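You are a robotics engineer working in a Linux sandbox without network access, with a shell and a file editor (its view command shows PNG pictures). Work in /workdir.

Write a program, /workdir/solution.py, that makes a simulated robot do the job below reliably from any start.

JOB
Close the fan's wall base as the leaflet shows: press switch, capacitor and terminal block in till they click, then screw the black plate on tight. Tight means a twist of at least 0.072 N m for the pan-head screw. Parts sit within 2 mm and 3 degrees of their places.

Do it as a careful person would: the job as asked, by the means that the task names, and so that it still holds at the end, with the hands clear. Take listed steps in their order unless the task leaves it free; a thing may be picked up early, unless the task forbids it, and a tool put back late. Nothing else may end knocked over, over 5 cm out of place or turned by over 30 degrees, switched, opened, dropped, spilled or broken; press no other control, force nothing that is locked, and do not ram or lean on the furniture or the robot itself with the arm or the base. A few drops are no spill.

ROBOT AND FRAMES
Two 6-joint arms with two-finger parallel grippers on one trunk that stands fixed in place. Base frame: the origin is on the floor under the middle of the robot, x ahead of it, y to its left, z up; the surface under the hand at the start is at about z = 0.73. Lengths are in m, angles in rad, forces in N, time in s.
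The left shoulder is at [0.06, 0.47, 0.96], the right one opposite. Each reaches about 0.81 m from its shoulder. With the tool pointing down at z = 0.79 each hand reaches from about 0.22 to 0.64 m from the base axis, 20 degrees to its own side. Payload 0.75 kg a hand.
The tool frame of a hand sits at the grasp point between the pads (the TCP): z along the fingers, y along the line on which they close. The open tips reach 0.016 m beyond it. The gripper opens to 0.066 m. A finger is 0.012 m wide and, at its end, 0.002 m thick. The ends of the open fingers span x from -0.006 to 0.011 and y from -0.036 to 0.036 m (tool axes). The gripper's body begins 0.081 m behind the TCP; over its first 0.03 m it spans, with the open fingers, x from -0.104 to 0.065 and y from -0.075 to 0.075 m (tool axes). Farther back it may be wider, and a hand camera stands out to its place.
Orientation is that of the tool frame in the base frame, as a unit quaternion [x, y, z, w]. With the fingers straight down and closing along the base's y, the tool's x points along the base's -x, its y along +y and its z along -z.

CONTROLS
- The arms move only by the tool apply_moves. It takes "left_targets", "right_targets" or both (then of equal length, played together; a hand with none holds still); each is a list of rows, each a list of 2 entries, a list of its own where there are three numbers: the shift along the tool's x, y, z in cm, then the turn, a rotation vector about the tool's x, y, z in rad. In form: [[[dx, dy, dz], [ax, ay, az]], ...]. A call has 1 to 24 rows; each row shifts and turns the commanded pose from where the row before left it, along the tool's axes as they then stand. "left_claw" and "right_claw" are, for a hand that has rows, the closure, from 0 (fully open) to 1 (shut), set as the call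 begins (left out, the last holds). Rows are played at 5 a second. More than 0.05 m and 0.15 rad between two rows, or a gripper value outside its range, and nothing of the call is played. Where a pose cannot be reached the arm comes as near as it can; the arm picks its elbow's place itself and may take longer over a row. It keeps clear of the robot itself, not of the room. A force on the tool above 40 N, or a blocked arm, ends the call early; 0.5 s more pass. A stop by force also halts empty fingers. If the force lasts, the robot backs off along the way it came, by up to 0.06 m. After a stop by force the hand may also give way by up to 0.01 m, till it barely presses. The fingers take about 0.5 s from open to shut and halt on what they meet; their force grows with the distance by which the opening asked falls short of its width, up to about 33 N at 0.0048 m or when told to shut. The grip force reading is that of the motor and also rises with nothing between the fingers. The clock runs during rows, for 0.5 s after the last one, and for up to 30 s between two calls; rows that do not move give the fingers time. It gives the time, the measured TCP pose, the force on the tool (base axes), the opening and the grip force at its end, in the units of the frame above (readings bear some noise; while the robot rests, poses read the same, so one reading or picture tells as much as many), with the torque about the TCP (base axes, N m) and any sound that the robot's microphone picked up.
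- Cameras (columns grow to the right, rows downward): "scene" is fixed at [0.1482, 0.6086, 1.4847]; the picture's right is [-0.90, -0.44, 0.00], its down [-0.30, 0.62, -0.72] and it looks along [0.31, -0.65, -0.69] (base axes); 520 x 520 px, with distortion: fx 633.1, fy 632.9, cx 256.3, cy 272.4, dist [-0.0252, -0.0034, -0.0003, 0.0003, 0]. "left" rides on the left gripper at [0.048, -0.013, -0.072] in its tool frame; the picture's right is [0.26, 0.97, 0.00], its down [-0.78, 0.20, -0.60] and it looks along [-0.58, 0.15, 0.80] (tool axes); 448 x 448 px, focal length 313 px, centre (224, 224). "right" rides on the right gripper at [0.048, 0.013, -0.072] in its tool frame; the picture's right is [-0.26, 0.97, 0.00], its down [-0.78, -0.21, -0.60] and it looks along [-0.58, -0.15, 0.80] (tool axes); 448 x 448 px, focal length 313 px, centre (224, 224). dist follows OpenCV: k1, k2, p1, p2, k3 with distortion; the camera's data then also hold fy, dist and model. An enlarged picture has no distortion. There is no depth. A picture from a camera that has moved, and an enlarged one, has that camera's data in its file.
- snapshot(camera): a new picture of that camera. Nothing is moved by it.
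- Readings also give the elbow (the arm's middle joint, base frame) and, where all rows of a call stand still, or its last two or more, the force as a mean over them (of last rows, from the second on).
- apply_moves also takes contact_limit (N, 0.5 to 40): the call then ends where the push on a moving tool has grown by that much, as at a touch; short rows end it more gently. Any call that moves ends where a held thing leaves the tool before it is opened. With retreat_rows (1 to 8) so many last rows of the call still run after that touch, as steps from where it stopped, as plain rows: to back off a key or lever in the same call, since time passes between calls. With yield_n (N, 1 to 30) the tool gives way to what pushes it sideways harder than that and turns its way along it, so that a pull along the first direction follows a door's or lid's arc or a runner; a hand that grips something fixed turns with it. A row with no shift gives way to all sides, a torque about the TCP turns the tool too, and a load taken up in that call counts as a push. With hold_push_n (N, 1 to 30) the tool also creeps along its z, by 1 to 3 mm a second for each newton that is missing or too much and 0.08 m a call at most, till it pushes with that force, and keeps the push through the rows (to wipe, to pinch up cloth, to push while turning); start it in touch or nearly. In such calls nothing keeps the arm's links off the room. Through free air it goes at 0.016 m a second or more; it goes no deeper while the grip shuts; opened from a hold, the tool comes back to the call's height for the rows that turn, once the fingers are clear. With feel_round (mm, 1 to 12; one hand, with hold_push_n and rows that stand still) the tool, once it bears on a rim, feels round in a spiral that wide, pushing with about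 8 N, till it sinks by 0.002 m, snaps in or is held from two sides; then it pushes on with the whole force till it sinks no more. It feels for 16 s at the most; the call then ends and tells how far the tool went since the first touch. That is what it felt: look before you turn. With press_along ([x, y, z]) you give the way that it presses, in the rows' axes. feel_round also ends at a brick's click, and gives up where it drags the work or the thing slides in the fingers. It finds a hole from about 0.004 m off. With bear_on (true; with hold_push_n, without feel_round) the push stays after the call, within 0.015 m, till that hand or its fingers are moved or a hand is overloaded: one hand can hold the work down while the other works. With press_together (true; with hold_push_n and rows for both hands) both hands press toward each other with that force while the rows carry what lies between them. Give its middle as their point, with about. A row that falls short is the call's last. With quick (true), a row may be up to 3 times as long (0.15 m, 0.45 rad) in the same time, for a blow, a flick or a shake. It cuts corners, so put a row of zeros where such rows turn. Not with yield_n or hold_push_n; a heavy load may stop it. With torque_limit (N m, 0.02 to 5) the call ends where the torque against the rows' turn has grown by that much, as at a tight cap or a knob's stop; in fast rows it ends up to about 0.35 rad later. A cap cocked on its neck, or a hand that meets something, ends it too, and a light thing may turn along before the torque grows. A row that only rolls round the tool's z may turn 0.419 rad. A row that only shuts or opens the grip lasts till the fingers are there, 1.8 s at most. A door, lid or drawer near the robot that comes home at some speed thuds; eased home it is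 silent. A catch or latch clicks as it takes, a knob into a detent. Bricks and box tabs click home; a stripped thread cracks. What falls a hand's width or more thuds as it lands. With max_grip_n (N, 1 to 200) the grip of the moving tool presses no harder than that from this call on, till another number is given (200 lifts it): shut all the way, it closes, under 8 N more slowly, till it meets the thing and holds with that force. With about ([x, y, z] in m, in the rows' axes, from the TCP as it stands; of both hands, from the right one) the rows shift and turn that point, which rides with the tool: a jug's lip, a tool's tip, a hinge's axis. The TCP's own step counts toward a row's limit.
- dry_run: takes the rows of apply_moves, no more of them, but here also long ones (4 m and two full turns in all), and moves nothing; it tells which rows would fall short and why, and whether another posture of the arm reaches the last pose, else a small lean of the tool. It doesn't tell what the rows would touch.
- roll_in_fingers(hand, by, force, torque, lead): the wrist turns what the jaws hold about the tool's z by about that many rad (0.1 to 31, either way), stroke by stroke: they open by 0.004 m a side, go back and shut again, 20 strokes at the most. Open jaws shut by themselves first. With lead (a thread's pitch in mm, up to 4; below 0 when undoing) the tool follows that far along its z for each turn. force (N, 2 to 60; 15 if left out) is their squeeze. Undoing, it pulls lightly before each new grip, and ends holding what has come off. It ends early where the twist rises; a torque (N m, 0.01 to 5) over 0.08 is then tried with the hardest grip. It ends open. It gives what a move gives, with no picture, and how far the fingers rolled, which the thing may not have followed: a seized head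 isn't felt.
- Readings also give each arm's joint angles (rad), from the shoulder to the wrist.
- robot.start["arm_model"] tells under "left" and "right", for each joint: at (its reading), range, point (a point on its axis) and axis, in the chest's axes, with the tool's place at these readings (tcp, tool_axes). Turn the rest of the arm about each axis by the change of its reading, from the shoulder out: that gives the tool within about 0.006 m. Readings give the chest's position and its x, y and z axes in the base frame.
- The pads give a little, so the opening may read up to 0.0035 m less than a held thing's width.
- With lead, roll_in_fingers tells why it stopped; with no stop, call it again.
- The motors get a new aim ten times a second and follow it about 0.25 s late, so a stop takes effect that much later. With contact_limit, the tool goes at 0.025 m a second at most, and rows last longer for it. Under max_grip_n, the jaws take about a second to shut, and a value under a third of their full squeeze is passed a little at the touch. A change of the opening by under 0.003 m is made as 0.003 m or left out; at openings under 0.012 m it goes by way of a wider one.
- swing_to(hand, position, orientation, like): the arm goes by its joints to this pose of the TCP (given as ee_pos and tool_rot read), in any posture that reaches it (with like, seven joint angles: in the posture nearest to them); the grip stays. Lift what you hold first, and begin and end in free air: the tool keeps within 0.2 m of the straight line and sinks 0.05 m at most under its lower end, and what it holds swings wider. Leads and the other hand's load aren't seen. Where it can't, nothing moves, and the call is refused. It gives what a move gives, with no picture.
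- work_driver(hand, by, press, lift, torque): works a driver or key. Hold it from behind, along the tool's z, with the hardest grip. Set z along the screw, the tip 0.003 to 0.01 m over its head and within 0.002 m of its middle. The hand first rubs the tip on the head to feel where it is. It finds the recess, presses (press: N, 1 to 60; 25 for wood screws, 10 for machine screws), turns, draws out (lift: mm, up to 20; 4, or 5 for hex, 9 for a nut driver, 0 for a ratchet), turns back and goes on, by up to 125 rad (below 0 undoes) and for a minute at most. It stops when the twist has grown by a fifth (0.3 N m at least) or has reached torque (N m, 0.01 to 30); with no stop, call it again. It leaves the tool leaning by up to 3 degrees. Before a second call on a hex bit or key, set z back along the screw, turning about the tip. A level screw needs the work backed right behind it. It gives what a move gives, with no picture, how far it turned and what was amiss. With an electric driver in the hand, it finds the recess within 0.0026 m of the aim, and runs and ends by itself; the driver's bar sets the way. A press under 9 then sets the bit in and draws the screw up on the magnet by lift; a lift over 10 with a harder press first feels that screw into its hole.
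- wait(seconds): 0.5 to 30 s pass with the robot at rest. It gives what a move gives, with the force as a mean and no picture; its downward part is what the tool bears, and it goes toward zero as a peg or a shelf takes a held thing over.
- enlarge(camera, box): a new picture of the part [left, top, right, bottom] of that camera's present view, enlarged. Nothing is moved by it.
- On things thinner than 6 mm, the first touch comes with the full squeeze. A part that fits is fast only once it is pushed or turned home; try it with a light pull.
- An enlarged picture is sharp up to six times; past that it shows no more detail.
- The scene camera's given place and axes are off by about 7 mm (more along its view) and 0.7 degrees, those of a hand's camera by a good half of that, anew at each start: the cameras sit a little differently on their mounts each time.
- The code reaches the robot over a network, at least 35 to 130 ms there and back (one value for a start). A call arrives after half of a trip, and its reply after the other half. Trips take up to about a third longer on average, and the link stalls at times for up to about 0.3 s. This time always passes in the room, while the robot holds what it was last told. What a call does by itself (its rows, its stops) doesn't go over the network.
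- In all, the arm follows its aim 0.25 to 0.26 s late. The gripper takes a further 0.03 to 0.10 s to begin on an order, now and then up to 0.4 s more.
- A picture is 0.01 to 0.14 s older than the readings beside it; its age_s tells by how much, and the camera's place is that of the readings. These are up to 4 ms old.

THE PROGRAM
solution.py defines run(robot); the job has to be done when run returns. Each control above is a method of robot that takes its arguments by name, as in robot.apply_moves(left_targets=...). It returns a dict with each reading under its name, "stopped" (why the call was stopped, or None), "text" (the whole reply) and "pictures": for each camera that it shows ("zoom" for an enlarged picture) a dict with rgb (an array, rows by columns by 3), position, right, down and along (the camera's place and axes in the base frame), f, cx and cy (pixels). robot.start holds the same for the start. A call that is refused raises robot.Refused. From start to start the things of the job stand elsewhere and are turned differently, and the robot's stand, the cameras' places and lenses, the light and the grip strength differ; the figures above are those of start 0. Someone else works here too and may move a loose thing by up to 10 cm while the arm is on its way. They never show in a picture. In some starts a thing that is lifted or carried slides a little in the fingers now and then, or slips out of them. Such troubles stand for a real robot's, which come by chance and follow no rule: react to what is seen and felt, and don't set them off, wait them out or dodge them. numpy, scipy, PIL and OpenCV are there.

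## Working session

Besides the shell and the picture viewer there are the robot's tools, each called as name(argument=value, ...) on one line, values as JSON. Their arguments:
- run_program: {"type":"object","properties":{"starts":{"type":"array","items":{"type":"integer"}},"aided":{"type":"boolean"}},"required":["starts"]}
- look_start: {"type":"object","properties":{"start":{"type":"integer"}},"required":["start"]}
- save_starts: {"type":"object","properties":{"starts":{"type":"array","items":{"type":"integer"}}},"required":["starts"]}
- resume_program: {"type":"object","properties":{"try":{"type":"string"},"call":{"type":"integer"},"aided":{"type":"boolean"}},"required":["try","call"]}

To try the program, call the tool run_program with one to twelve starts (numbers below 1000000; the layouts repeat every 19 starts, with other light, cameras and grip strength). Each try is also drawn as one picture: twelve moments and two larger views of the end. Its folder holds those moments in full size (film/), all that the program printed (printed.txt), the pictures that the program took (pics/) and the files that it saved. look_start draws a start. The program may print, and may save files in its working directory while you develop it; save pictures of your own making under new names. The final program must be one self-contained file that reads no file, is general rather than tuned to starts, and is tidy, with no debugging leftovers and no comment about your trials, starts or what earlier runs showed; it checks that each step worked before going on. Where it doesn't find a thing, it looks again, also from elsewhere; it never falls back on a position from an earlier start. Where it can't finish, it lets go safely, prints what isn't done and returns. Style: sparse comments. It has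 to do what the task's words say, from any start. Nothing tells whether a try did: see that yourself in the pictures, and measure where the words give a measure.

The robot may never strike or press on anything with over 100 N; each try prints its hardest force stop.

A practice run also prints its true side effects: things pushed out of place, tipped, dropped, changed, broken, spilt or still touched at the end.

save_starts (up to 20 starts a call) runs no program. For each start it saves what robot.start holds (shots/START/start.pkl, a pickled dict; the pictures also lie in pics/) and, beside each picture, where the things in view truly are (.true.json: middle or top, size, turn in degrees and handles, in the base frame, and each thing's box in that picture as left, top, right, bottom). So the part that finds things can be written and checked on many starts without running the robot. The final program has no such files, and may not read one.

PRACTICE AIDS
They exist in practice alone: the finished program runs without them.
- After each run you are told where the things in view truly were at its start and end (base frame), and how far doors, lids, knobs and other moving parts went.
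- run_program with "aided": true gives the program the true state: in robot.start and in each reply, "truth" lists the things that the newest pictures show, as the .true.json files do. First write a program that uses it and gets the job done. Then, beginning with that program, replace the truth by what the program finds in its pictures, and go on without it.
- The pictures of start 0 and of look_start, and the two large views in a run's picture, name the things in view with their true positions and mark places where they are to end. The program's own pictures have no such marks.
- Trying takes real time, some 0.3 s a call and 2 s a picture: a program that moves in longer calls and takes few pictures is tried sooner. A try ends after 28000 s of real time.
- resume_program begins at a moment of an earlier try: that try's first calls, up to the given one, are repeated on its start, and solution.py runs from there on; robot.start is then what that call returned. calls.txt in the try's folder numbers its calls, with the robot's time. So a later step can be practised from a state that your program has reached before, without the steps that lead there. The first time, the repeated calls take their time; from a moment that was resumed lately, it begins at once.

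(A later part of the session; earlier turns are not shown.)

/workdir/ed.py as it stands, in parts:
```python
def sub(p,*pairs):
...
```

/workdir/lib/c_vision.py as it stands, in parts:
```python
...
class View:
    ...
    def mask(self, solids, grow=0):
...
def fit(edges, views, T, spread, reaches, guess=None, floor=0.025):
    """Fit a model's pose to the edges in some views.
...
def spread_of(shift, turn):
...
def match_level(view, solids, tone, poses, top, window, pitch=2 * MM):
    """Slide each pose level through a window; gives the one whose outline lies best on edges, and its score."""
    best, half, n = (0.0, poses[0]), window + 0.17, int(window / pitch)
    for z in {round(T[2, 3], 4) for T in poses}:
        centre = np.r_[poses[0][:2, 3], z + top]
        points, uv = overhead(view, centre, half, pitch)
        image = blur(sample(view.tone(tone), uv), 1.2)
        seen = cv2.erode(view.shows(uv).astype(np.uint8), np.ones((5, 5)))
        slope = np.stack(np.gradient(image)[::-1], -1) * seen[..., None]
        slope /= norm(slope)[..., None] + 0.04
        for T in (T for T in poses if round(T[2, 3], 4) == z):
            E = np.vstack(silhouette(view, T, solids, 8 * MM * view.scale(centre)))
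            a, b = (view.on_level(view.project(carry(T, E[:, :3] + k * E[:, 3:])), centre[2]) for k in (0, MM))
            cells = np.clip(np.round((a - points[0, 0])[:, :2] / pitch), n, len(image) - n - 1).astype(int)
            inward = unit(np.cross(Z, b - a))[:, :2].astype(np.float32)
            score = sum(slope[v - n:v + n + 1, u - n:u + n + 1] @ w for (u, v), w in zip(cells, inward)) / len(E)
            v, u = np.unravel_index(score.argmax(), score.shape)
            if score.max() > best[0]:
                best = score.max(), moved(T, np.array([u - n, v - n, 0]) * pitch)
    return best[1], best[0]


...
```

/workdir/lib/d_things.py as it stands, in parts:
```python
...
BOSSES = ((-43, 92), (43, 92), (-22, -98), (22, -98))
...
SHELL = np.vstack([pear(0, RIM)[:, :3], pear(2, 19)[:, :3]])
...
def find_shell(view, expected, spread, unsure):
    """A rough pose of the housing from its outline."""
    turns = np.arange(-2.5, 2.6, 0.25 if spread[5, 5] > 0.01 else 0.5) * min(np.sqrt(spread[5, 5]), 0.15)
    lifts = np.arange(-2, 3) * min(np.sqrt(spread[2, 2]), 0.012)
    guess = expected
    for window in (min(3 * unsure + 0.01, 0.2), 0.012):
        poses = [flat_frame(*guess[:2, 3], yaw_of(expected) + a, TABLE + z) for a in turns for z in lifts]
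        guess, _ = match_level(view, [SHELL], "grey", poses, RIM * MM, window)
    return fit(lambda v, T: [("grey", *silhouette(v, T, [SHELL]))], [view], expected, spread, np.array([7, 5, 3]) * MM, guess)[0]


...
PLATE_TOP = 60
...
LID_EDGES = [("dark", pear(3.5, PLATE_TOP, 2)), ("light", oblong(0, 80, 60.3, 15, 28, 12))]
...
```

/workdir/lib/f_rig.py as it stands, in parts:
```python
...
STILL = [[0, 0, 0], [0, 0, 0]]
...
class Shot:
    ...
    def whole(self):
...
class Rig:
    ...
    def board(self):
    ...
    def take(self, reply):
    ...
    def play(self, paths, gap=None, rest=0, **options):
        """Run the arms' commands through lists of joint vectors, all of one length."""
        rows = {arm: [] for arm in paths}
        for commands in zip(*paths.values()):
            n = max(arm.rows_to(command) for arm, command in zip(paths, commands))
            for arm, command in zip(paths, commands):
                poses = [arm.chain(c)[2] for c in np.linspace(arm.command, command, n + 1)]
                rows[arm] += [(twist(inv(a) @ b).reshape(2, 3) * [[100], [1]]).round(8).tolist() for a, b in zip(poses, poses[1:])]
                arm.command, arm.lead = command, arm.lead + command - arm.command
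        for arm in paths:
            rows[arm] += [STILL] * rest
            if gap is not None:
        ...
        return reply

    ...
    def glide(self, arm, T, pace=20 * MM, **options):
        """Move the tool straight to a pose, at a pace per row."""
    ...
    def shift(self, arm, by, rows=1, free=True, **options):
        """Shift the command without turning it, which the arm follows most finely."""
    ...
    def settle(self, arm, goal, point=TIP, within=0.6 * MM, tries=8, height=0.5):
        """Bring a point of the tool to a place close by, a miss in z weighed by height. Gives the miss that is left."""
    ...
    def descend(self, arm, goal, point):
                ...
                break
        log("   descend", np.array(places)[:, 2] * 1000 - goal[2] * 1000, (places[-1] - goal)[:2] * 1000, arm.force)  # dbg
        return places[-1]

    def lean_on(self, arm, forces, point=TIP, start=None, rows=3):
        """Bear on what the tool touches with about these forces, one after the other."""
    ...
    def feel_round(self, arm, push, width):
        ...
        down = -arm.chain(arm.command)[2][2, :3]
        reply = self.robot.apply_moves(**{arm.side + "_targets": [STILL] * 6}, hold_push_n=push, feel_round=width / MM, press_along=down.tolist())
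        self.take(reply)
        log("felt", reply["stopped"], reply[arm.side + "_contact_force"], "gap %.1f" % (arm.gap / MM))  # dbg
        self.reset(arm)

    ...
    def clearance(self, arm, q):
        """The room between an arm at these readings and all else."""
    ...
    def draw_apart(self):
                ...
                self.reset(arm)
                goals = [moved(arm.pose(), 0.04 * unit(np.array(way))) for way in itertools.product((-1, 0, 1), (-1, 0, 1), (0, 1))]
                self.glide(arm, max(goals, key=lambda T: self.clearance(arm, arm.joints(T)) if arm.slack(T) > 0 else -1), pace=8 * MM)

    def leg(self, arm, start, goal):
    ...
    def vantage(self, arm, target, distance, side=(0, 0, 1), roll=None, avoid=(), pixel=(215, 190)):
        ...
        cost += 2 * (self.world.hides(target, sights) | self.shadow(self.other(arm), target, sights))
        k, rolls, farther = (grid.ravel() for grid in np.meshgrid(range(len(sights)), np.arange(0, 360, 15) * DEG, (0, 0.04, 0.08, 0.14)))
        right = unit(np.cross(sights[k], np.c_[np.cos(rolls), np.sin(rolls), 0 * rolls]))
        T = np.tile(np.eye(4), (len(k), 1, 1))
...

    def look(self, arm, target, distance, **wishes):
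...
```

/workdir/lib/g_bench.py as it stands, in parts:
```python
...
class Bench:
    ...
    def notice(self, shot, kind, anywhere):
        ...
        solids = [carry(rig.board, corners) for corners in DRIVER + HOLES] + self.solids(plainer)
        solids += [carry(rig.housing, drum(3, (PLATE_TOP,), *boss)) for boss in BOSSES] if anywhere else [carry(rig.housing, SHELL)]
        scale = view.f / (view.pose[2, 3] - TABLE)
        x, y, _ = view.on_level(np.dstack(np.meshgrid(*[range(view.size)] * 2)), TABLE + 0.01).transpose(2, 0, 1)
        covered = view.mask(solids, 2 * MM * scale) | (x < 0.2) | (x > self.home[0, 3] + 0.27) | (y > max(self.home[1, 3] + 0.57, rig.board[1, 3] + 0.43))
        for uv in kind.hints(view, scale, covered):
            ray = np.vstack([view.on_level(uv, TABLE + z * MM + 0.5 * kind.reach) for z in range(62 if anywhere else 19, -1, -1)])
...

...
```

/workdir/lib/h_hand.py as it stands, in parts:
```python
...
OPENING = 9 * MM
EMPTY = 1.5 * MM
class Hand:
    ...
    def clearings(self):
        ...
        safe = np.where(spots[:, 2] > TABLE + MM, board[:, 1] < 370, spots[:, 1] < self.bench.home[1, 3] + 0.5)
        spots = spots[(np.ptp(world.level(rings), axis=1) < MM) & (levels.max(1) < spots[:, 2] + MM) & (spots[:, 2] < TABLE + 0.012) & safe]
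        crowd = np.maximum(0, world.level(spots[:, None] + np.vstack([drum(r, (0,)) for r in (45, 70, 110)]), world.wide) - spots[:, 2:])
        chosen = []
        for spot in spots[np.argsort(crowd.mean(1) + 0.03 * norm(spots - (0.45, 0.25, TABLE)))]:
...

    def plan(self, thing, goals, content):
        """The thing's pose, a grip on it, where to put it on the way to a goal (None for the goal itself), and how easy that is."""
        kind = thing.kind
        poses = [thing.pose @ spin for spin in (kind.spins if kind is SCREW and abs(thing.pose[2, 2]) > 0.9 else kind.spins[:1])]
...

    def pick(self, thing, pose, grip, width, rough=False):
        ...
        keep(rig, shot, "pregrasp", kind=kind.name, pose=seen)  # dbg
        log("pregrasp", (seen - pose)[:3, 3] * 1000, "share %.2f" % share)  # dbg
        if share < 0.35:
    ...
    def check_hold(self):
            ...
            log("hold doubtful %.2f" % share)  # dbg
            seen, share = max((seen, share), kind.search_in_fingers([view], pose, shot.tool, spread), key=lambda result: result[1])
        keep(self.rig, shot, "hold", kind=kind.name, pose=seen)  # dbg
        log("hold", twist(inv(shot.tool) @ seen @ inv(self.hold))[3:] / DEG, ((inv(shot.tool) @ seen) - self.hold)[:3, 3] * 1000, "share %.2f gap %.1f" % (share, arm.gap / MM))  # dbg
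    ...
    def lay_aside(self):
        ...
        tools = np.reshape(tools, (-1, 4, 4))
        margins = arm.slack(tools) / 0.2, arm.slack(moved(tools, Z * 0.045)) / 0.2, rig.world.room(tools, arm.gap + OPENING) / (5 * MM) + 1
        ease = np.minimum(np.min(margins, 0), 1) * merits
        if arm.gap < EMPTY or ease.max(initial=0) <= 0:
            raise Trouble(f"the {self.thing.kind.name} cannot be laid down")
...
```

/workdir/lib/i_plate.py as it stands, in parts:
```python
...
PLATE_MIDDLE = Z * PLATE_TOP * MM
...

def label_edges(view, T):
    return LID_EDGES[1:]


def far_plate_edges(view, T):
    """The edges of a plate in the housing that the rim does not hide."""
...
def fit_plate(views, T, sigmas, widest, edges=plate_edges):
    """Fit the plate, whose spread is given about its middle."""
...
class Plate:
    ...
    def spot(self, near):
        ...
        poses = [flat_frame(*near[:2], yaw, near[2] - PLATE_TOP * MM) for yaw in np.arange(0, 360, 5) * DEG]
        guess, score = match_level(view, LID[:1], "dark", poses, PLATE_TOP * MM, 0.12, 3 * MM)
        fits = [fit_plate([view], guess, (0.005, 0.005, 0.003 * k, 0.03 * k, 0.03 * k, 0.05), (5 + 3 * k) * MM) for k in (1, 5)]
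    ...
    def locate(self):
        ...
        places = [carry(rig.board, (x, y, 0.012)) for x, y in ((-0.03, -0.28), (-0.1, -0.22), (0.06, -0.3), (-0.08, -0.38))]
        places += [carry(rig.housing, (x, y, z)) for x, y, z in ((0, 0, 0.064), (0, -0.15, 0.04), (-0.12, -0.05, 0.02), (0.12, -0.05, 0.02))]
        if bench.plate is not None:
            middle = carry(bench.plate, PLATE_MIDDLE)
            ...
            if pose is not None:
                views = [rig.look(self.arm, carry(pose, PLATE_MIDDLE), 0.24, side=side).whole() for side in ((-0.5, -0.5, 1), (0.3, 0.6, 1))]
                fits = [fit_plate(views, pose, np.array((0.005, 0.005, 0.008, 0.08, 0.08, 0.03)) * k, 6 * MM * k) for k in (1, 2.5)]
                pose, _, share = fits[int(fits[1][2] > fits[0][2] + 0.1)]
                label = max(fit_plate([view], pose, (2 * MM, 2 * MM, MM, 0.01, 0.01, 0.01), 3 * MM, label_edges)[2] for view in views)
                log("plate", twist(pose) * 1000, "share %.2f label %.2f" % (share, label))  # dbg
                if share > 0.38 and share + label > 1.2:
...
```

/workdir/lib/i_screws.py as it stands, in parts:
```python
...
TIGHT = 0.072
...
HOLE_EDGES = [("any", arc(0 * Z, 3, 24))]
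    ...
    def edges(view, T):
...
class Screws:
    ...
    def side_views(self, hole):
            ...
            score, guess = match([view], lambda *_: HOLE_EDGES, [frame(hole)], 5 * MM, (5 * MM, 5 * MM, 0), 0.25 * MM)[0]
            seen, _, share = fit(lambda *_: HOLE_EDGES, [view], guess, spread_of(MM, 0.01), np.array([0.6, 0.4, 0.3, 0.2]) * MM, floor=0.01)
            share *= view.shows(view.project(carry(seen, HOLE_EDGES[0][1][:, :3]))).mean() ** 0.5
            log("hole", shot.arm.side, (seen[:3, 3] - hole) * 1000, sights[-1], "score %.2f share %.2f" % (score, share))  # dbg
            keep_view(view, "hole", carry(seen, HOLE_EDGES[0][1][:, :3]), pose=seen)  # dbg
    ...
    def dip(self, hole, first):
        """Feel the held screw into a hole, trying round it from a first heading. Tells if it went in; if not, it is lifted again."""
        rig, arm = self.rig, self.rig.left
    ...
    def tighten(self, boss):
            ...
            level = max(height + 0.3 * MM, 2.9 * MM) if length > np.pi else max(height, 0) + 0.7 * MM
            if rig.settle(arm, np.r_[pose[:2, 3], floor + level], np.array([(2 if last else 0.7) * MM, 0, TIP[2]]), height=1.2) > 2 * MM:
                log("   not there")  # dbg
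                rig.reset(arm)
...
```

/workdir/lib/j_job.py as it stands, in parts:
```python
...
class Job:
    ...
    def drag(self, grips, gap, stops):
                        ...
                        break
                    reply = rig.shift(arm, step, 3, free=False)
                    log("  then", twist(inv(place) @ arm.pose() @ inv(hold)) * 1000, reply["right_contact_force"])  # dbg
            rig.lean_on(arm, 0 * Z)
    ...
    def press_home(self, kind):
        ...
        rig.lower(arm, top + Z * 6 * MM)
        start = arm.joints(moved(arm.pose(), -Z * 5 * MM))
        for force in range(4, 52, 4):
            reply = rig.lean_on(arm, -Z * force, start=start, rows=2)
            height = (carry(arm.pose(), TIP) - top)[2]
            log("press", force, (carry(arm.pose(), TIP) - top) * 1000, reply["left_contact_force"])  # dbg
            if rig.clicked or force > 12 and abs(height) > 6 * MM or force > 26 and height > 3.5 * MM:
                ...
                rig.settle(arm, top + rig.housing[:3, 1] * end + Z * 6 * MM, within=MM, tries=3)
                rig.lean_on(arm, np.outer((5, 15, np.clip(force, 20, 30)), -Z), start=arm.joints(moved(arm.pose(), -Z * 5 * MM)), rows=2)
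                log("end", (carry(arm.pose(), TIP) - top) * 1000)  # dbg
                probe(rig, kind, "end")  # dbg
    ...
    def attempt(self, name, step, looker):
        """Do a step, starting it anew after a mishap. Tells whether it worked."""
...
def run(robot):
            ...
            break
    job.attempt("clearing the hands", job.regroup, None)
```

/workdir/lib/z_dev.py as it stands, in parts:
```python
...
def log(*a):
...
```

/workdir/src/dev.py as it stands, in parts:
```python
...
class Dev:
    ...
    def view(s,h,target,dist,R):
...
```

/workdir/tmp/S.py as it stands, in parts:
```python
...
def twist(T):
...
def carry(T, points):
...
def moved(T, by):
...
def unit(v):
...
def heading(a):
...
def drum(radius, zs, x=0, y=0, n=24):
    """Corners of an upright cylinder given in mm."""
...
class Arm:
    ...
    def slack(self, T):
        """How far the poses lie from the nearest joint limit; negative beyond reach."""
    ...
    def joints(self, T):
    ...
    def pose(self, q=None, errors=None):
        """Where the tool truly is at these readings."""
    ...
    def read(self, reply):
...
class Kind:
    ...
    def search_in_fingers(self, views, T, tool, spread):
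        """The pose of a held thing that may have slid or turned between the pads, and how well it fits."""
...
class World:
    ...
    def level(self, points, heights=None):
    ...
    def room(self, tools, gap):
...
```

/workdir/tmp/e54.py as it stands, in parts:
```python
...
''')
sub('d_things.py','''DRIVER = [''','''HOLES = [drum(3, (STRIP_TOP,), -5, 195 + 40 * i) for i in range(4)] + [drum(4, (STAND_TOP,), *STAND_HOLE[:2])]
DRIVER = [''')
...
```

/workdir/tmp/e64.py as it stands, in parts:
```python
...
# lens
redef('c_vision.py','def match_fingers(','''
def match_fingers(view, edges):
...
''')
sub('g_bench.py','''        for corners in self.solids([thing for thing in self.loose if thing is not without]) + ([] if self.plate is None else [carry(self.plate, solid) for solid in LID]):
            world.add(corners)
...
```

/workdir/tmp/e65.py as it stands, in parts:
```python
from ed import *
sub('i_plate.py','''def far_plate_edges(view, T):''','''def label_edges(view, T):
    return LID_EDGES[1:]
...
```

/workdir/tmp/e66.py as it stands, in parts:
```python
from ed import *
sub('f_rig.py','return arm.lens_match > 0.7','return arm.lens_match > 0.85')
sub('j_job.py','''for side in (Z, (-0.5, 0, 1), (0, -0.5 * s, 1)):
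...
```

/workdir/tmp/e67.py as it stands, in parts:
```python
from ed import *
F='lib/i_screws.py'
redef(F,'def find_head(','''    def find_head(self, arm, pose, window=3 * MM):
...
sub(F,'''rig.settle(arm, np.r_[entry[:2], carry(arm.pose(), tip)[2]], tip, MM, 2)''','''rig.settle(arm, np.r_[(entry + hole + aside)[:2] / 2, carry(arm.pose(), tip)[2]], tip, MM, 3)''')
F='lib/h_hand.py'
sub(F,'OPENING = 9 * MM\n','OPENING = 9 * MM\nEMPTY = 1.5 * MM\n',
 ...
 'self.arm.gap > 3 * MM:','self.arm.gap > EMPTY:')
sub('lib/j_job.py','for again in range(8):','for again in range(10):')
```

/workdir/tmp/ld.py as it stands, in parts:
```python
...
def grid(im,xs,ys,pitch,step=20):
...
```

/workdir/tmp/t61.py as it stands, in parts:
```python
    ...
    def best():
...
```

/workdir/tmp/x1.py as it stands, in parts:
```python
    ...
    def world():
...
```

```bash
cd /workdir
cat > tmp/e68.py <<'E'
from ed import *
sub('f_rig.py',
'''                rows[arm] += [(twist(inv(a) @ b).reshape(2, 3) * [[100], [1]]).round(8).tolist() for a, b in zip(poses, poses[1:])]
''','''                steps = [twist(inv(a) @ b).reshape(2, 3) * [[100], [1]] for a, b in zip(poses, poses[1:])]
                rows[arm] += np.round(steps, 8).tolist()
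''',
'''        reply = self.robot.apply_moves(**{arm.side + "_targets": [STILL] * 6}, hold_push_n=push, feel_round=width / MM, press_along=down.tolist())
        self.take(reply)
        log("felt", reply["stopped"], reply[arm.side + "_contact_force"], "gap %.1f" % (arm.gap / MM))  # dbg
''','''        rows = {arm.side + "_targets": [STILL] * 6}
        self.take(self.robot.apply_moves(**rows, hold_push_n=push, feel_round=width / MM, press_along=down.tolist()))
        log("felt", arm.force, "gap %.1f" % (arm.gap / MM))  # dbg
''',
'''                goals = [moved(arm.pose(), 0.04 * unit(np.array(way))) for way in itertools.product((-1, 0, 1), (-1, 0, 1), (0, 1))]
                self.glide(arm, max(goals, key=lambda T: self.clearance(arm, arm.joints(T)) if arm.slack(T) > 0 else -1), pace=8 * MM)
''','''                goals = [moved(arm.pose(), 0.04 * unit(way)) for way in box((-1, 0, 1), (-1, 0, 1), (0, 1))]
                rooms = [self.clearance(arm, arm.joints(T)) if arm.slack(T) > 0 else -1 for T in goals]
                self.glide(arm, goals[np.argmax(rooms)], pace=8 * MM)
''',
'''        k, rolls, farther = (grid.ravel() for grid in np.meshgrid(range(len(sights)), np.arange(0, 360, 15) * DEG, (0, 0.04, 0.08, 0.14)))
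''','''        grids = np.meshgrid(range(len(sights)), np.arange(0, 360, 15) * DEG, (0, 0.04, 0.08, 0.14))
        k, rolls, farther = (grid.ravel() for grid in grids)
''')
sub('g_bench.py',
'''        solids += [carry(rig.housing, drum(3, (PLATE_TOP,), *boss)) for boss in BOSSES] if anywhere else [carry(rig.housing, SHELL)]
''','''        ignored = [drum(3, (PLATE_TOP,), *boss) for boss in BOSSES] if anywhere else [SHELL]
        solids += [carry(rig.housing, corners) for corners in ignored]
''',
'''        covered = view.mask(solids, 2 * MM * scale) | (x < 0.2) | (x > self.home[0, 3] + 0.27) | (y > max(self.home[1, 3] + 0.57, rig.board[1, 3] + 0.43))
''','''        beyond = (x < 0.2) | (x > self.home[0, 3] + 0.27) | (y > max(self.home[1, 3] + 0.57, rig.board[1, 3] + 0.43))
        covered = view.mask(solids, 2 * MM * scale) | beyond
''')
sub('h_hand.py',
'''        spots = spots[(np.ptp(world.level(rings), axis=1) < MM) & (levels.max(1) < spots[:, 2] + MM) & (spots[:, 2] < TABLE + 0.012) & safe]
        crowd = np.maximum(0, world.level(spots[:, None] + np.vstack([drum(r, (0,)) for r in (45, 70, 110)]), world.wide) - spots[:, 2:])
''','''        flat = (np.ptp(world.level(rings), axis=1) < MM) & (levels.max(1) < spots[:, 2] + MM)
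        spots = spots[flat & safe & (spots[:, 2] < TABLE + 0.012)]
        around = spots[:, None] + np.vstack([drum(r, (0,)) for r in (45, 70, 110)])
        crowd = np.maximum(0, world.level(around, world.wide) - spots[:, 2:])
''',
'''        """The thing's pose, a grip on it, where to put it on the way to a goal (None for the goal itself), and how easy that is."""
''','''        """The thing's pose, a grip on it, where to put it on the way to a goal (None if nowhere), and how easy that is."""
''',
'''            seen, share = max((seen, share), kind.search_in_fingers([view], pose, shot.tool, spread), key=lambda result: result[1])
''','''            slid = kind.search_in_fingers([view], pose, shot.tool, spread)
            seen, share = max((seen, share), slid, key=lambda result: result[1])
''',
'''        margins = arm.slack(tools) / 0.2, arm.slack(moved(tools, Z * 0.045)) / 0.2, rig.world.room(tools, arm.gap + OPENING) / (5 * MM) + 1
        ease = np.minimum(np.min(margins, 0), 1) * merits
''','''        slack = np.minimum(arm.slack(tools), arm.slack(moved(tools, Z * 0.045)))
        ease = np.minimum(np.minimum(slack / 0.2, rig.world.room(tools, arm.gap + OPENING) / (5 * MM) + 1), 1) * merits
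''')
sub('i_plate.py',
'''        places += [carry(rig.housing, (x, y, z)) for x, y, z in ((0, 0, 0.064), (0, -0.15, 0.04), (-0.12, -0.05, 0.02), (0.12, -0.05, 0.02))]
''','''        places += list(carry(rig.housing, ((0, 0, 0.064), (0, -0.15, 0.04), (-0.12, -0.05, 0.02), (0.12, -0.05, 0.02))))
''',
'''                views = [rig.look(self.arm, carry(pose, PLATE_MIDDLE), 0.24, side=side).whole() for side in ((-0.5, -0.5, 1), (0.3, 0.6, 1))]
                fits = [fit_plate(views, pose, np.array((0.005, 0.005, 0.008, 0.08, 0.08, 0.03)) * k, 6 * MM * k) for k in (1, 2.5)]
''','''                middle, sigmas = carry(pose, PLATE_MIDDLE), np.array((0.005, 0.005, 0.008, 0.08, 0.08, 0.03))
                views = [rig.look(self.arm, middle, 0.24, side=side).whole() for side in ((-0.5, -0.5, 1), (0.3, 0.6, 1))]
                fits = [fit_plate(views, pose, sigmas * k, 6 * MM * k) for k in (1, 2.5)]
''',
'''                label = max(fit_plate([view], pose, (2 * MM, 2 * MM, MM, 0.01, 0.01, 0.01), 3 * MM, label_edges)[2] for view in views)
''','''                sigmas = 2 * MM, 2 * MM, MM, 0.01, 0.01, 0.01
                label = max(fit_plate([view], pose, sigmas, 3 * MM, lambda *_: LID_EDGES[1:])[2] for view in views)
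''',
'''def label_edges(view, T):
    return LID_EDGES[1:]


''','',
'guess, score = match_level(','guess = match_level(',
'"score %.2f share %.2f" % (score, share))','"share %.2f" % share)')
sub('c_vision.py','''gives the one whose outline lies best on edges, and its score."""''','''gives the one whose outline lies best on edges."""''','return best[1], best[0]','return best[1]')
sub('d_things.py','guess, _ = match_level(','guess = match_level(')
sub('i_screws.py',
'''            seen, _, share = fit(lambda *_: HOLE_EDGES, [view], guess, spread_of(MM, 0.01), np.array([0.6, 0.4, 0.3, 0.2]) * MM, floor=0.01)
''','''            reaches = np.array([0.6, 0.4, 0.3, 0.2]) * MM
            seen, _, share = fit(lambda *_: HOLE_EDGES, [view], guess, spread_of(MM, 0.01), reaches, floor=0.01)
''',
'''"""Feel the held screw into a hole, trying round it from a first heading. Tells if it went in; if not, it is lifted again."""''',
'''"""Feel the held screw into a hole, trying round it from a first heading. Tells if it went in; else lifts it again."""''',
'''            if rig.settle(arm, np.r_[pose[:2, 3], floor + level], np.array([(2 if last else 0.7) * MM, 0, TIP[2]]), height=1.2) > 2 * MM:
''','''            pads = np.array([(2 if last else 0.7) * MM, 0, TIP[2]])
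            if rig.settle(arm, np.r_[pose[:2, 3], floor + level], pads, height=1.2) > 2 * MM:
''')
sub('j_job.py',
'''                rig.lean_on(arm, np.outer((5, 15, np.clip(force, 20, 30)), -Z), start=arm.joints(moved(arm.pose(), -Z * 5 * MM)), rows=2)
''','''                start = arm.joints(moved(arm.pose(), -Z * 5 * MM))
                rig.lean_on(arm, np.outer((5, 15, np.clip(force, 20, 30)), -Z), start=start, rows=2)
''',
'reply = rig.shift(arm, step, 3, free=False)','rig.shift(arm, step, 3, free=False)',
', reply["right_contact_force"])  # dbg',', arm.force)  # dbg',
'reply = rig.lean_on(arm, -Z * force, start=start, rows=2)','rig.lean_on(arm, -Z * force, start=start, rows=2)',
', reply["left_contact_force"])  # dbg',', arm.force)  # dbg',
'''    job.attempt("clearing the hands", job.regroup, None)
''','''    job.attempt("clearing the hands", job.regroup, None)
    for boss, held in job.screws.twists.items():
        verdict = "tight" if held >= TIGHT else "not shown to be tight"
        print(f"Screw {BOSSES.index(boss) + 1} held a twist of {held:.3f} N m: {verdict}")
''')
E
PYTHONPATH=. python tmp/e68.py && python mk.py --final && python chk.py solution.py --unused; grep -n "match_level" lib/*.py; grep -n "log(\|dbg\|keep(" solution.py | head
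```

```text
unused local views in right_way_up 786
unused local T in housing_edges 1349
unused local view in housing_edges 1349
unused name Exception
lib/c_vision.py:222:def match_level(view, solids, tone, poses, top, window, pitch=2 * MM):
lib/d_things.py:36:        guess = match_level(view, [SHELL], "grey", poses, RIM * MM, window)
lib/i_plate.py:41:        guess = match_level(view, LID[:1], "dark", poses, PLATE_TOP * MM, 0.12, 3 * MM)
303:    "grey": lambda r, g, b, level: np.clip(np.log((b + 12) / (r + 12)), -0.45, -0.05) * 2.5,
306:    "any": lambda r, g, b, level: np.log(np.dstack([r + 20, b + 20, ((b + 15) / (r + 15)) ** 1.5])) * 0.6,
1975:    patch = sample(np.log(view.rgb.mean(2) + 20), overhead(view, carry(pose, Z * HEAD_TOP), 2.6 * MM, 0.1 * MM)[1])
```

```bash
cd /workdir; rm -rf lib_bak_058b; cp -r lib lib_bak_060; python mk.py tmp/dv.py tmp/full.py && python -c "import ast;ast.parse(open('solution.py').read())" && python chk.py solution.py | head; df -h /workdir | tail -1; du -sh runs
```

```text
/dev/vda        252G   13G   69G  16% /
10G	runs
```

run_program(starts=[19,21,22,23,24,25,27,28,31,34,36,37], aided=true)

```text
start 19: the program ran to its end; ended at 2958 s after 1790 calls; force stops 0; side effects: none; picture: runs/060_start19/film.png
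truly, at the start (base frame, m): black hanger plate middle [0.481, -0.304, 0.748], turned 176.0 degrees; rotary switch block middle [0.593, 0.129, 0.756], turned -18.0 degrees; plug-in capacitor middle [0.463, 0.116, 0.746], turned -152.0 degrees; terminal block middle [0.591, 0.313, 0.747], turned -136.0 degrees; pan-head screw middle [0.541, 0.238, 0.743], turned -41.0 degrees; pan-head screw middle [0.523, 0.326, 0.743], turned -135.0 degrees; pan-head screw middle [0.411, 0.254, 0.733], turned -167.0 degrees; pan-head screw middle [0.6, 0.2, 0.743], turned 2.0 degrees; green screwdriver middle [0.451, 0.247, 0.754], turned -90.0 degrees; open base housing middle [0.513, -0.054, 0.769], turned -90.0 degrees; cradle board middle [0.513, -0.058, 0.749], turned -90.0 degrees
truly, at the end (base frame, m): black hanger plate middle [0.489, -0.031, 0.796], turned -89.0 degrees; terminal block middle [0.489, -0.079, 0.771], turned 91.0 degrees; pan-head screw middle [0.444, 0.06, 0.787], turned 108.0 degrees; pan-head screw middle [0.468, -0.129, 0.787], turned 95.0 degrees; pan-head screw middle [0.53, 0.062, 0.787], turned 91.0 degrees; pan-head screw middle [0.512, -0.128, 0.787], turned 102.0 degrees; green screwdriver middle [0.42, 0.259, 0.754], turned -89.0 degrees; yellow t-shirt middle [0.729, -0.453, 0.765], its own corners (two of the hem, then the upper outer ends) [[0.81, -0.457, 0.732], [0.734, -0.476, 0.731], [0.713, -0.354, 0.731], [0.79, -0.526, 0.733]], the middle of its top edge [0.638, -0.4, 0.732], 17% lying open

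start 21: the program ran to its end; ended at 2889 s after 1773 calls; force stops 0; side effects: none; picture: runs/060_start21/film.png
truly, at the start (base frame, m): black hanger plate middle [0.424, -0.445, 0.748], turned -4.0 degrees; rotary switch block middle [0.61, 0.014, 0.756], turned 20.0 degrees; plug-in capacitor middle [0.571, 0.077, 0.751], turned -90.0 degrees; terminal block middle [0.544, 0.158, 0.747], turned -69.0 degrees; pan-head screw middle [0.502, 0.162, 0.742], turned -54.0 degrees; pan-head screw middle [0.537, 0.051, 0.742], turned 66.0 degrees; pan-head screw middle [0.562, 0.036, 0.742], turned -102.0 degrees; pan-head screw middle [0.41, 0.102, 0.737], turned 179.0 degrees; open base housing middle [0.513, -0.204, 0.769], turned -90.0 degrees; cradle board middle [0.513, -0.208, 0.749], turned -90.0 degrees; green screwdriver middle [0.451, 0.097, 0.754], turned -90.0 degrees; wall base leaflet middle [0.753, -0.262, 0.863], turned -97.0 degrees
truly, at the end (base frame, m): black hanger plate middle [0.508, -0.196, 0.796], turned -88.0 degrees; pan-head screw middle [0.548, -0.102, 0.787], turned 68.0 degrees; pan-head screw middle [0.534, -0.293, 0.787], turned 95.0 degrees; pan-head screw middle [0.462, -0.105, 0.787], turned 90.0 degrees; pan-head screw middle [0.49, -0.294, 0.787], turned 74.0 degrees; open base housing middle [0.509, -0.206, 0.769], turned -88.0 degrees; cradle board middle [0.508, -0.209, 0.749], turned -88.0 degrees; green screwdriver middle [0.434, 0.093, 0.754], turned -88.0 degrees
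laying the plate on: the plate does not go in between the rim
fastening screw 3: the fingers did not close on the screw
fastening screw 3: a move was stopped: out of reach
fastening screw 3: the fingers did not close on the screw

start 22: the program ran to its end; ended at 2707 s after 1724 calls; force stops 0; side effects: none; picture: runs/060_start22/film.png
truly, at the start (base frame, m): black hanger plate middle [0.406, -0.423, 0.748], turned -153.0 degrees; rotary switch block middle [0.562, 0.085, 0.756], turned 0.0 degrees; plug-in capacitor middle [0.475, 0.285, 0.746], turned 158.0 degrees; terminal block middle [0.531, 0.195, 0.747], turned -61.0 degrees; pan-head screw middle [0.563, 0.146, 0.733], turned 26.0 degrees; pan-head screw middle [0.486, 0.217, 0.742], turned -67.0 degrees; pan-head screw middle [0.374, 0.062, 0.742], turned -156.0 degrees; pan-head screw middle [0.352, 0.038, 0.733], turned -18.0 degrees; open base housing middle [0.463, -0.104, 0.769], turned -90.0 degrees; cradle board middle [0.463, -0.108, 0.749], turned -90.0 degrees; green screwdriver middle [0.401, 0.197, 0.754], turned -90.0 degrees; wall base leaflet middle [0.72, -0.123, 0.863], turned -91.0 degrees
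truly, at the end (base frame, m): black hanger plate middle [0.459, -0.096, 0.796], turned -89.0 degrees; pan-head screw middle [0.499, -0.003, 0.787], turned 45.0 degrees; pan-head screw middle [0.413, -0.005, 0.787], turned 59.0 degrees; pan-head screw middle [0.439, -0.194, 0.787], turned 1.0 degrees; green screwdriver middle [0.388, 0.194, 0.754], turned -89.0 degrees; open base housing middle [0.459, -0.106, 0.769], turned -88.0 degrees; cradle board middle [0.458, -0.11, 0.749], turned -88.0 degrees; yellow t-shirt middle [0.679, -0.503, 0.765], its own corners (two of the hem, then the upper outer ends) [[0.76, -0.508, 0.732], [0.684, -0.526, 0.731], [0.663, -0.405, 0.731], [0.74, -0.576, 0.733]], the middle of its top edge [0.587, -0.45, 0.732], 17% lying open; blue shorts middle [0.702, 0.283, 0.763], its own corners (two of the hem, then the upper outer ends) [[0.754, 0.274, 0.731], [0.749, 0.391, 0.731], [0.641, 0.405, 0.733], [0.614, 0.256, 0.733]], the middle of its top edge [0.686, 0.361, 0.731], 18% lying open
fastening screw 1: a screw's head cannot be seen

start 23: the program ran to its end; ended at 2684 s after 1660 calls; force stops 0; side effects: none; picture: runs/060_start23/film.png
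truly, at the start (base frame, m): black hanger plate middle [0.453, -0.48, 0.748], turned -105.0 degrees; rotary switch block middle [0.535, 0.052, 0.761], turned -117.0 degrees; plug-in capacitor middle [0.549, 0.179, 0.746], turned -123.0 degrees; terminal block middle [0.469, 0.218, 0.747], turned -166.0 degrees; pan-head screw middle [0.407, 0.019, 0.742], turned -69.0 degrees; pan-head screw middle [0.356, -0.01, 0.733], turned -27.0 degrees; pan-head screw middle [0.552, 0.24, 0.742], turned 70.0 degrees; pan-head screw middle [0.521, 0.244, 0.742], turned -113.0 degrees; green screwdriver middle [0.401, 0.147, 0.754], turned -90.0 degrees; open base housing middle [0.463, -0.154, 0.769], turned -90.0 degrees; cradle board middle [0.463, -0.158, 0.749], turned -90.0 degrees; wall base leaflet middle [0.688, -0.143, 0.863], turned -87.0 degrees
truly, at the end (base frame, m): black hanger plate middle [0.452, -0.141, 0.796], turned -89.0 degrees; terminal block middle [0.453, -0.189, 0.771], turned -89.0 degrees; pan-head screw middle [0.476, -0.238, 0.787], turned 69.0 degrees; pan-head screw middle [0.493, -0.048, 0.787], turned -159.0 degrees; pan-head screw middle [0.432, -0.239, 0.787], turned 41.0 degrees; pan-head screw middle [0.407, -0.05, 0.787], turned 101.0 degrees; green screwdriver middle [0.381, 0.148, 0.754], turned -89.0 degrees; open base housing middle [0.452, -0.151, 0.769], turned -89.0 degrees; cradle board middle [0.451, -0.155, 0.749], turned -88.0 degrees; yellow t-shirt middle [0.679, -0.553, 0.765], its own corners (two of the hem, then the upper outer ends) [[0.76, -0.558, 0.732], [0.684, -0.576, 0.731], [0.663, -0.455, 0.731], [0.74, -0.626, 0.733]], the middle of its top edge [0.587, -0.5, 0.732], 17% lying open

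start 24: the program ran to its end; ended at 2838 s after 1850 calls; force stops 0; side effects: none; picture: runs/060_start24/film.png
truly, at the start (base frame, m): black hanger plate middle [0.456, -0.407, 0.748], turned -162.0 degrees; rotary switch block middle [0.552, 0.124, 0.756], turned 70.0 degrees; plug-in capacitor middle [0.554, 0.201, 0.746], turned 31.0 degrees; terminal block middle [0.608, 0.234, 0.747], turned 77.0 degrees; pan-head screw middle [0.413, 0.116, 0.734], turned 39.0 degrees; pan-head screw middle [0.626, 0.278, 0.733], turned -21.0 degrees; pan-head screw middle [0.6, 0.042, 0.742], turned -45.0 degrees; pan-head screw middle [0.62, 0.043, 0.733], turned 73.0 degrees; open base housing middle [0.513, -0.104, 0.769], turned -90.0 degrees; green screwdriver middle [0.451, 0.197, 0.754], turned -90.0 degrees; cradle board middle [0.513, -0.108, 0.749], turned -90.0 degrees
truly, at the end (base frame, m): black hanger plate middle [0.504, -0.095, 0.796], turned -89.0 degrees; pan-head screw middle [0.458, -0.005, 0.787], turned 37.0 degrees; pan-head screw middle [0.544, -0.002, 0.787], turned 50.0 degrees; pan-head screw middle [0.529, -0.193, 0.787], turned 144.0 degrees; green screwdriver middle [0.427, 0.192, 0.754], turned -90.0 degrees; open base housing middle [0.504, -0.106, 0.769], turned -88.0 degrees; cradle board middle [0.503, -0.11, 0.749], turned -88.0 degrees
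fastening screw 1: the housing is being dragged along
fastening screw 2: a screw's head cannot be seen

start 25: the program ran to its end; ended at 2827 s after 1704 calls; force stops 0; side effects: none; picture: runs/060_start25/film.png
truly, at the start (base frame, m): black hanger plate middle [0.463, -0.353, 0.748], turned -90.0 degrees; rotary switch block middle [0.469, 0.179, 0.759], turned -127.0 degrees; plug-in capacitor middle [0.407, 0.112, 0.746], turned -23.0 degrees; terminal block middle [0.474, 0.335, 0.747], turned 47.0 degrees; pan-head screw middle [0.534, 0.106, 0.742], turned 3.0 degrees; pan-head screw middle [0.564, 0.112, 0.733], turned 73.0 degrees; pan-head screw middle [0.577, 0.249, 0.733], turned -160.0 degrees; pan-head screw middle [0.357, 0.115, 0.733], turned 162.0 degrees; green screwdriver middle [0.401, 0.247, 0.754], turned -90.0 degrees; open base housing middle [0.463, -0.054, 0.769], turned -90.0 degrees; cradle board middle [0.463, -0.058, 0.749], turned -90.0 degrees; wall base leaflet middle [0.707, -0.024, 0.863], turned -84.0 degrees
truly, at the end (base frame, m): black hanger plate middle [0.459, -0.047, 0.796], turned -89.0 degrees; pan-head screw middle [0.5, 0.046, 0.787], turned 48.0 degrees; pan-head screw middle [0.44, -0.146, 0.787], turned 147.0 degrees; pan-head screw middle [0.484, -0.144, 0.787], turned -105.0 degrees; pan-head screw middle [0.414, 0.044, 0.787], turned 144.0 degrees; green screwdriver middle [0.39, 0.241, 0.754], turned -89.0 degrees; yellow t-shirt middle [0.679, -0.453, 0.765], its own corners (two of the hem, then the upper outer ends) [[0.76, -0.458, 0.732], [0.684, -0.476, 0.731], [0.663, -0.355, 0.731], [0.74, -0.526, 0.733]], the middle of its top edge [0.587, -0.4, 0.732],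 17% lying open; blue shorts middle [0.702, 0.333, 0.763], its own corners (two of the hem, then the upper outer ends) [[0.754, 0.324, 0.731], [0.749, 0.441, 0.731], [0.641, 0.455, 0.733], [0.614, 0.306, 0.733]], the middle of its top edge [0.686, 0.411, 0.731], 18% lying open; open base housing middle [0.46, -0.058, 0.769], turned -89.0 degrees
fastening screw 4: a screw's head cannot be seen
fastening screw 4: a screw's head cannot be seen

start 27: the program ran to its end; ended at 2583 s after 1567 calls; force stops 0; side effects: none; picture: runs/060_start27/film.png
truly, at the start (base frame, m): black hanger plate middle [0.478, -0.429, 0.748], turned -83.0 degrees; rotary switch block middle [0.582, 0.081, 0.747], turned 5.0 degrees; plug-in capacitor middle [0.468, 0.284, 0.746], turned -130.0 degrees; terminal block middle [0.521, 0.257, 0.75], turned -90.0 degrees; pan-head screw middle [0.566, 0.283, 0.733], turned 35.0 degrees; pan-head screw middle [0.575, 0.138, 0.734], turned 53.0 degrees; pan-head screw middle [0.362, 0.028, 0.733], turned -142.0 degrees; pan-head screw middle [0.582, 0.214, 0.733], turned -96.0 degrees; green screwdriver middle [0.401, 0.197, 0.754], turned -90.0 degrees; open base housing middle [0.463, -0.104, 0.769], turned -90.0 degrees; cradle board middle [0.463, -0.108, 0.749], turned -90.0 degrees; wall base leaflet middle [0.715, -0.076, 0.863], turned -85.0 degrees; blue shorts middle [0.702, 0.283, 0.763], its own corners (two of the hem, then the upper outer ends) [[0.754, 0.274, 0.731], [0.749, 0.391, 0.731], [0.641, 0.405, 0.733], [0.614, 0.256, 0.733]], the middle of its top edge [0.686, 0.361, 0.731], 18% lying open
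truly, at the end (base frame, m): black hanger plate middle [0.445, -0.086, 0.796], turned -90.0 degrees; rotary switch block middle [0.445, -0.026, 0.763], turned -179.0 degrees; plug-in capacitor middle [0.445, -0.08, 0.772], turned -91.0 degrees; terminal block middle [0.445, -0.134, 0.771], turned -91.0 degrees; pan-head screw middle [0.423, -0.184, 0.787], turned 67.0 degrees; pan-head screw middle [0.467, -0.184, 0.787], turned 153.0 degrees; pan-head screw middle [0.488, 0.006, 0.787], turned 75.0 degrees; pan-head screw middle [0.402, 0.006, 0.787], turned 111.0 degrees; green screwdriver middle [0.384, 0.203, 0.754], turned -91.0 degrees; open base housing middle [0.445, -0.097, 0.769], turned -90.0 degrees; cradle board middle [0.444, -0.102, 0.749], turned -90.0 degrees; yellow t-shirt middle [0.679, -0.503, 0.765], its own corners (two of the hem, then the upper outer ends) [[0.76, -0.508, 0.732], [0.684, -0.526, 0.731], [0.663, -0.405, 0.731], [0.74, -0.576, 0.733]], the middle of its top edge [0.587, -0.45, 0.732], 17% lying open; blue shorts middle [0.702, 0.283, 0.763], its own corners (two of the hem, then the upper outer ends) [[0.754, 0.274, 0.731], [0.749, 0.391, 0.731], [0.641, 0.405, 0.733], [0.614, 0.256, 0.733]], the middle of its top edge [0.686, 0.361, 0.731], 18% lying open

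start 28: the program ran to its end; ended at 2447 s after 1495 calls; force stops 0; side effects: none; picture: runs/060_start28/film.png
truly, at the start (base frame, m): black hanger plate middle [0.463, -0.403, 0.748], turned -90.0 degrees; rotary switch block middle [0.518, 0.114, 0.761], turned -113.0 degrees; plug-in capacitor middle [0.563, 0.167, 0.745], turned 52.0 degrees; terminal block middle [0.52, 0.241, 0.747], turned -111.0 degrees; pan-head screw middle [0.4, 0.078, 0.742], turned 150.0 degrees; pan-head screw middle [0.359, 0.232, 0.738], turned 137.0 degrees; pan-head screw middle [0.488, 0.174, 0.742], turned 133.0 degrees; pan-head screw middle [0.447, 0.262, 0.742], turned 157.0 degrees; open base housing middle [0.463, -0.104, 0.769], turned -90.0 degrees; cradle board middle [0.463, -0.108, 0.749], turned -90.0 degrees; green screwdriver middle [0.401, 0.197, 0.754], turned -90.0 degrees; wall base leaflet middle [0.706, -0.099, 0.863], turned -86.0 degrees
truly, at the end (base frame, m): black hanger plate middle [0.442, -0.085, 0.796], turned -88.0 degrees; terminal block middle [0.443, -0.133, 0.771], turned -89.0 degrees; pan-head screw middle [0.467, -0.182, 0.787], turned 91.0 degrees; pan-head screw middle [0.396, 0.005, 0.787], turned -163.0 degrees; pan-head screw middle [0.482, 0.008, 0.787], turned 55.0 degrees; pan-head screw middle [0.423, -0.184, 0.787], turned 31.0 degrees; green screwdriver middle [0.37, 0.202, 0.754], turned -88.0 degrees; open base housing middle [0.442, -0.096, 0.769], turned -88.0 degrees; cradle board middle [0.441, -0.1, 0.749], turned -88.0 degrees; yellow t-shirt middle [0.679, -0.503, 0.765], its own corners (two of the hem, then the upper outer ends) [[0.76, -0.508, 0.732], [0.684, -0.526, 0.731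], [0.663, -0.405, 0.731], [0.74, -0.576, 0.733]], the middle of its top edge [0.587, -0.45, 0.732], 17% lying open; blue shorts middle [0.702, 0.283, 0.763], its own corners (two of the hem, then the upper outer ends) [[0.754, 0.274, 0.731], [0.749, 0.391, 0.731], [0.641, 0.405, 0.733], [0.614, 0.256, 0.733]], the middle of its top edge [0.686, 0.361, 0.731], 18% lying open

start 31: the program ran to its end; ended at 3005 s after 1836 calls; force stops 0; side effects: none; picture: runs/060_start31/film.png
truly, at the start (base frame, m): black hanger plate middle [0.563, -0.353, 0.748], turned -90.0 degrees; rotary switch block middle [0.599, 0.154, 0.761], turned 50.0 degrees; plug-in capacitor middle [0.651, 0.237, 0.746], turned 73.0 degrees; terminal block middle [0.553, 0.341, 0.747], turned 9.0 degrees; pan-head screw middle [0.478, 0.106, 0.742], turned -168.0 degrees; pan-head screw middle [0.63, 0.307, 0.742], turned -28.0 degrees; pan-head screw middle [0.53, 0.123, 0.742], turned -171.0 degrees; green screwdriver middle [0.501, 0.247, 0.754], turned -90.0 degrees; open base housing middle [0.563, -0.054, 0.769], turned -90.0 degrees; cradle board middle [0.563, -0.058, 0.749], turned -90.0 degrees
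truly, at the end (base frame, m): black hanger plate middle [0.553, -0.036, 0.796], turned -88.0 degrees; pan-head screw middle [0.506, 0.055, 0.787], turned 38.0 degrees; pan-head screw middle [0.579, -0.133, 0.787], turned 163.0 degrees; pan-head screw middle [0.535, -0.134, 0.787], turned 100.0 degrees; pan-head screw middle [0.592, 0.058, 0.787], turned 83.0 degrees; green screwdriver middle [0.478, 0.253, 0.754], turned -88.0 degrees
truly, parts that move: brown spares box lid turns from 90 (shut) to 0 (open) degrees: 0 at the start, 0 to 0 on the way, 0 at the end; brown spares box lid flap turns from 90 (shut) to 0 (open) degrees: 0 at the start, 0 to 0 on the way, 0 at the end
pressing in the capacitor: the capacitor is not where it was
fastening screw 4: the housing is being dragged along

start 34: the program ran to its end; ended at 2857 s after 1789 calls; force stops 0; side effects: none; picture: runs/060_start34/film.png
truly, at the start (base frame, m): black hanger plate middle [0.463, -0.453, 0.748], turned -90.0 degrees; rotary switch block middle [0.531, 0.088, 0.756], turned -122.0 degrees; plug-in capacitor middle [0.554, 0.131, 0.746], turned 28.0 degrees; terminal block middle [0.483, 0.185, 0.747], turned -83.0 degrees; pan-head screw middle [0.509, 0.246, 0.743], turned -5.0 degrees; pan-head screw middle [0.396, 0.014, 0.743], turned 83.0 degrees; pan-head screw middle [0.58, 0.195, 0.733], turned 110.0 degrees; pan-head screw middle [0.459, 0.025, 0.743], turned -52.0 degrees; open base housing middle [0.463, -0.154, 0.769], turned -90.0 degrees; cradle board middle [0.463, -0.158, 0.749], turned -90.0 degrees; green screwdriver middle [0.401, 0.147, 0.754], turned -90.0 degrees; wall base leaflet middle [0.678, -0.122, 0.863], turned -92.0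 degrees
truly, at the end (base frame, m): black hanger plate middle [0.455, -0.142, 0.796], turned -89.0 degrees; terminal block middle [0.456, -0.19, 0.771], turned 91.0 degrees; pan-head screw middle [0.411, -0.05, 0.787], turned 84.0 degrees; pan-head screw middle [0.497, -0.049, 0.787], turned 79.0 degrees; pan-head screw middle [0.478, -0.24, 0.787], turned 71.0 degrees; pan-head screw middle [0.434, -0.24, 0.787], turned 66.0 degrees; green screwdriver middle [0.389, 0.149, 0.754], turned -90.0 degrees; open base housing middle [0.455, -0.153, 0.769], turned -89.0 degrees; cradle board middle [0.454, -0.156, 0.749], turned -89.0 degrees; yellow t-shirt middle [0.68, -0.553, 0.765], its own corners (two of the hem, then the upper outer ends) [[0.76, -0.557, 0.732], [0.684, -0.576, 0.731], [0.663, -0.454, 0.731], [0.74, -0.626, 0.733]], the middle of its top edge [0.588, -0.5, 0.732], 17% lying open
pressing in the capacitor: the capacitor is not where it was

start 36: the program ran to its end; ended at 2465 s after 1553 calls; force stops 0; side effects: none; picture: runs/060_start36/film.png
truly, at the start (base frame, m): black hanger plate middle [0.484, -0.336, 0.748], turned -179.0 degrees; rotary switch block middle [0.568, 0.147, 0.761], turned -90.0 degrees; plug-in capacitor middle [0.597, 0.236, 0.746], turned -161.0 degrees; terminal block middle [0.571, 0.307, 0.75], turned -90.0 degrees; pan-head screw middle [0.579, 0.267, 0.743], turned -173.0 degrees; pan-head screw middle [0.401, 0.166, 0.733], turned 87.0 degrees; pan-head screw middle [0.615, 0.189, 0.733], turned -25.0 degrees; pan-head screw middle [0.543, 0.303, 0.743], turned 12.0 degrees; open base housing middle [0.513, -0.054, 0.769], turned -90.0 degrees; cradle board middle [0.513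, -0.058, 0.749], turned -90.0 degrees; green screwdriver middle [0.451, 0.247, 0.754], turned -90.0 degrees
truly, at the end (base frame, m): black hanger plate middle [0.5, -0.042, 0.796], turned -88.0 degrees; terminal block middle [0.502, -0.09, 0.771], turned -88.0 degrees; pan-head screw middle [0.482, -0.141, 0.787], turned 163.0 degrees; pan-head screw middle [0.454, 0.048, 0.787], turned 142.0 degrees; pan-head screw middle [0.54, 0.051, 0.787], turned 173.0 degrees; green screwdriver middle [0.427, 0.246, 0.754], turned -88.0 degrees; yellow t-shirt middle [0.729, -0.453, 0.765], its own corners (two of the hem, then the upper outer ends) [[0.81, -0.458, 0.732], [0.734, -0.476, 0.731], [0.713, -0.355, 0.731], [0.79, -0.526, 0.733]], the middle of its top edge [0.637, -0.4, 0.732], 17% lying open
pressing in the capacitor: the capacitor has shifted in the fingers

start 37: the program ran to its end; ended at 2678 s after 1672 calls; force stops 1, the hardest at 40 N; side effects: none; picture: runs/060_start37/film.png
truly, at the start (base frame, m): black hanger plate middle [0.421, -0.428, 0.748], turned 154.0 degrees; rotary switch block middle [0.49, 0.022, 0.756], turned 122.0 degrees; plug-in capacitor middle [0.495, 0.15, 0.746], turned -139.0 degrees; terminal block middle [0.571, 0.131, 0.742], turned 86.0 degrees; open base housing middle [0.463, -0.154, 0.769], turned -90.0 degrees; cradle board middle [0.463, -0.158, 0.749], turned -90.0 degrees
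truly, at the end (base frame, m): black hanger plate middle [0.449, -0.137, 0.796], turned -88.0 degrees; terminal block middle [0.451, -0.185, 0.771], turned 91.0 degrees; pan-head screw middle [0.474, -0.235, 0.787], turned 104.0 degrees; pan-head screw middle [0.43, -0.236, 0.787], turned -70.0 degrees; pan-head screw middle [0.49, -0.044, 0.787], turned -134.0 degrees; pan-head screw middle [0.404, -0.046, 0.787], turned 72.0 degrees; green screwdriver middle [0.378, 0.152, 0.754], turned -88.0 degrees; open base housing middle [0.45, -0.148, 0.769], turned -88.0 degrees; cradle board middle [0.449, -0.151, 0.749], turned -88.0 degrees; yellow t-shirt middle [0.68, -0.553, 0.765], its own corners (two of the hem, then the upper outer ends) [[0.76, -0.557, 0.732], [0.684, -0.576, 0.731], [0.663, -0.454, 0.731], [0.74, -0.626, 0.733]], the middle of its top edge [0.588, -0.5, 0.732], 17% lying open
bringing the board near: a move was stopped: stopped in row 4 (right hand): the force on the tool passed its limit at 40 N (the readings are from after the stop); the commanded pose is now the measured one
```

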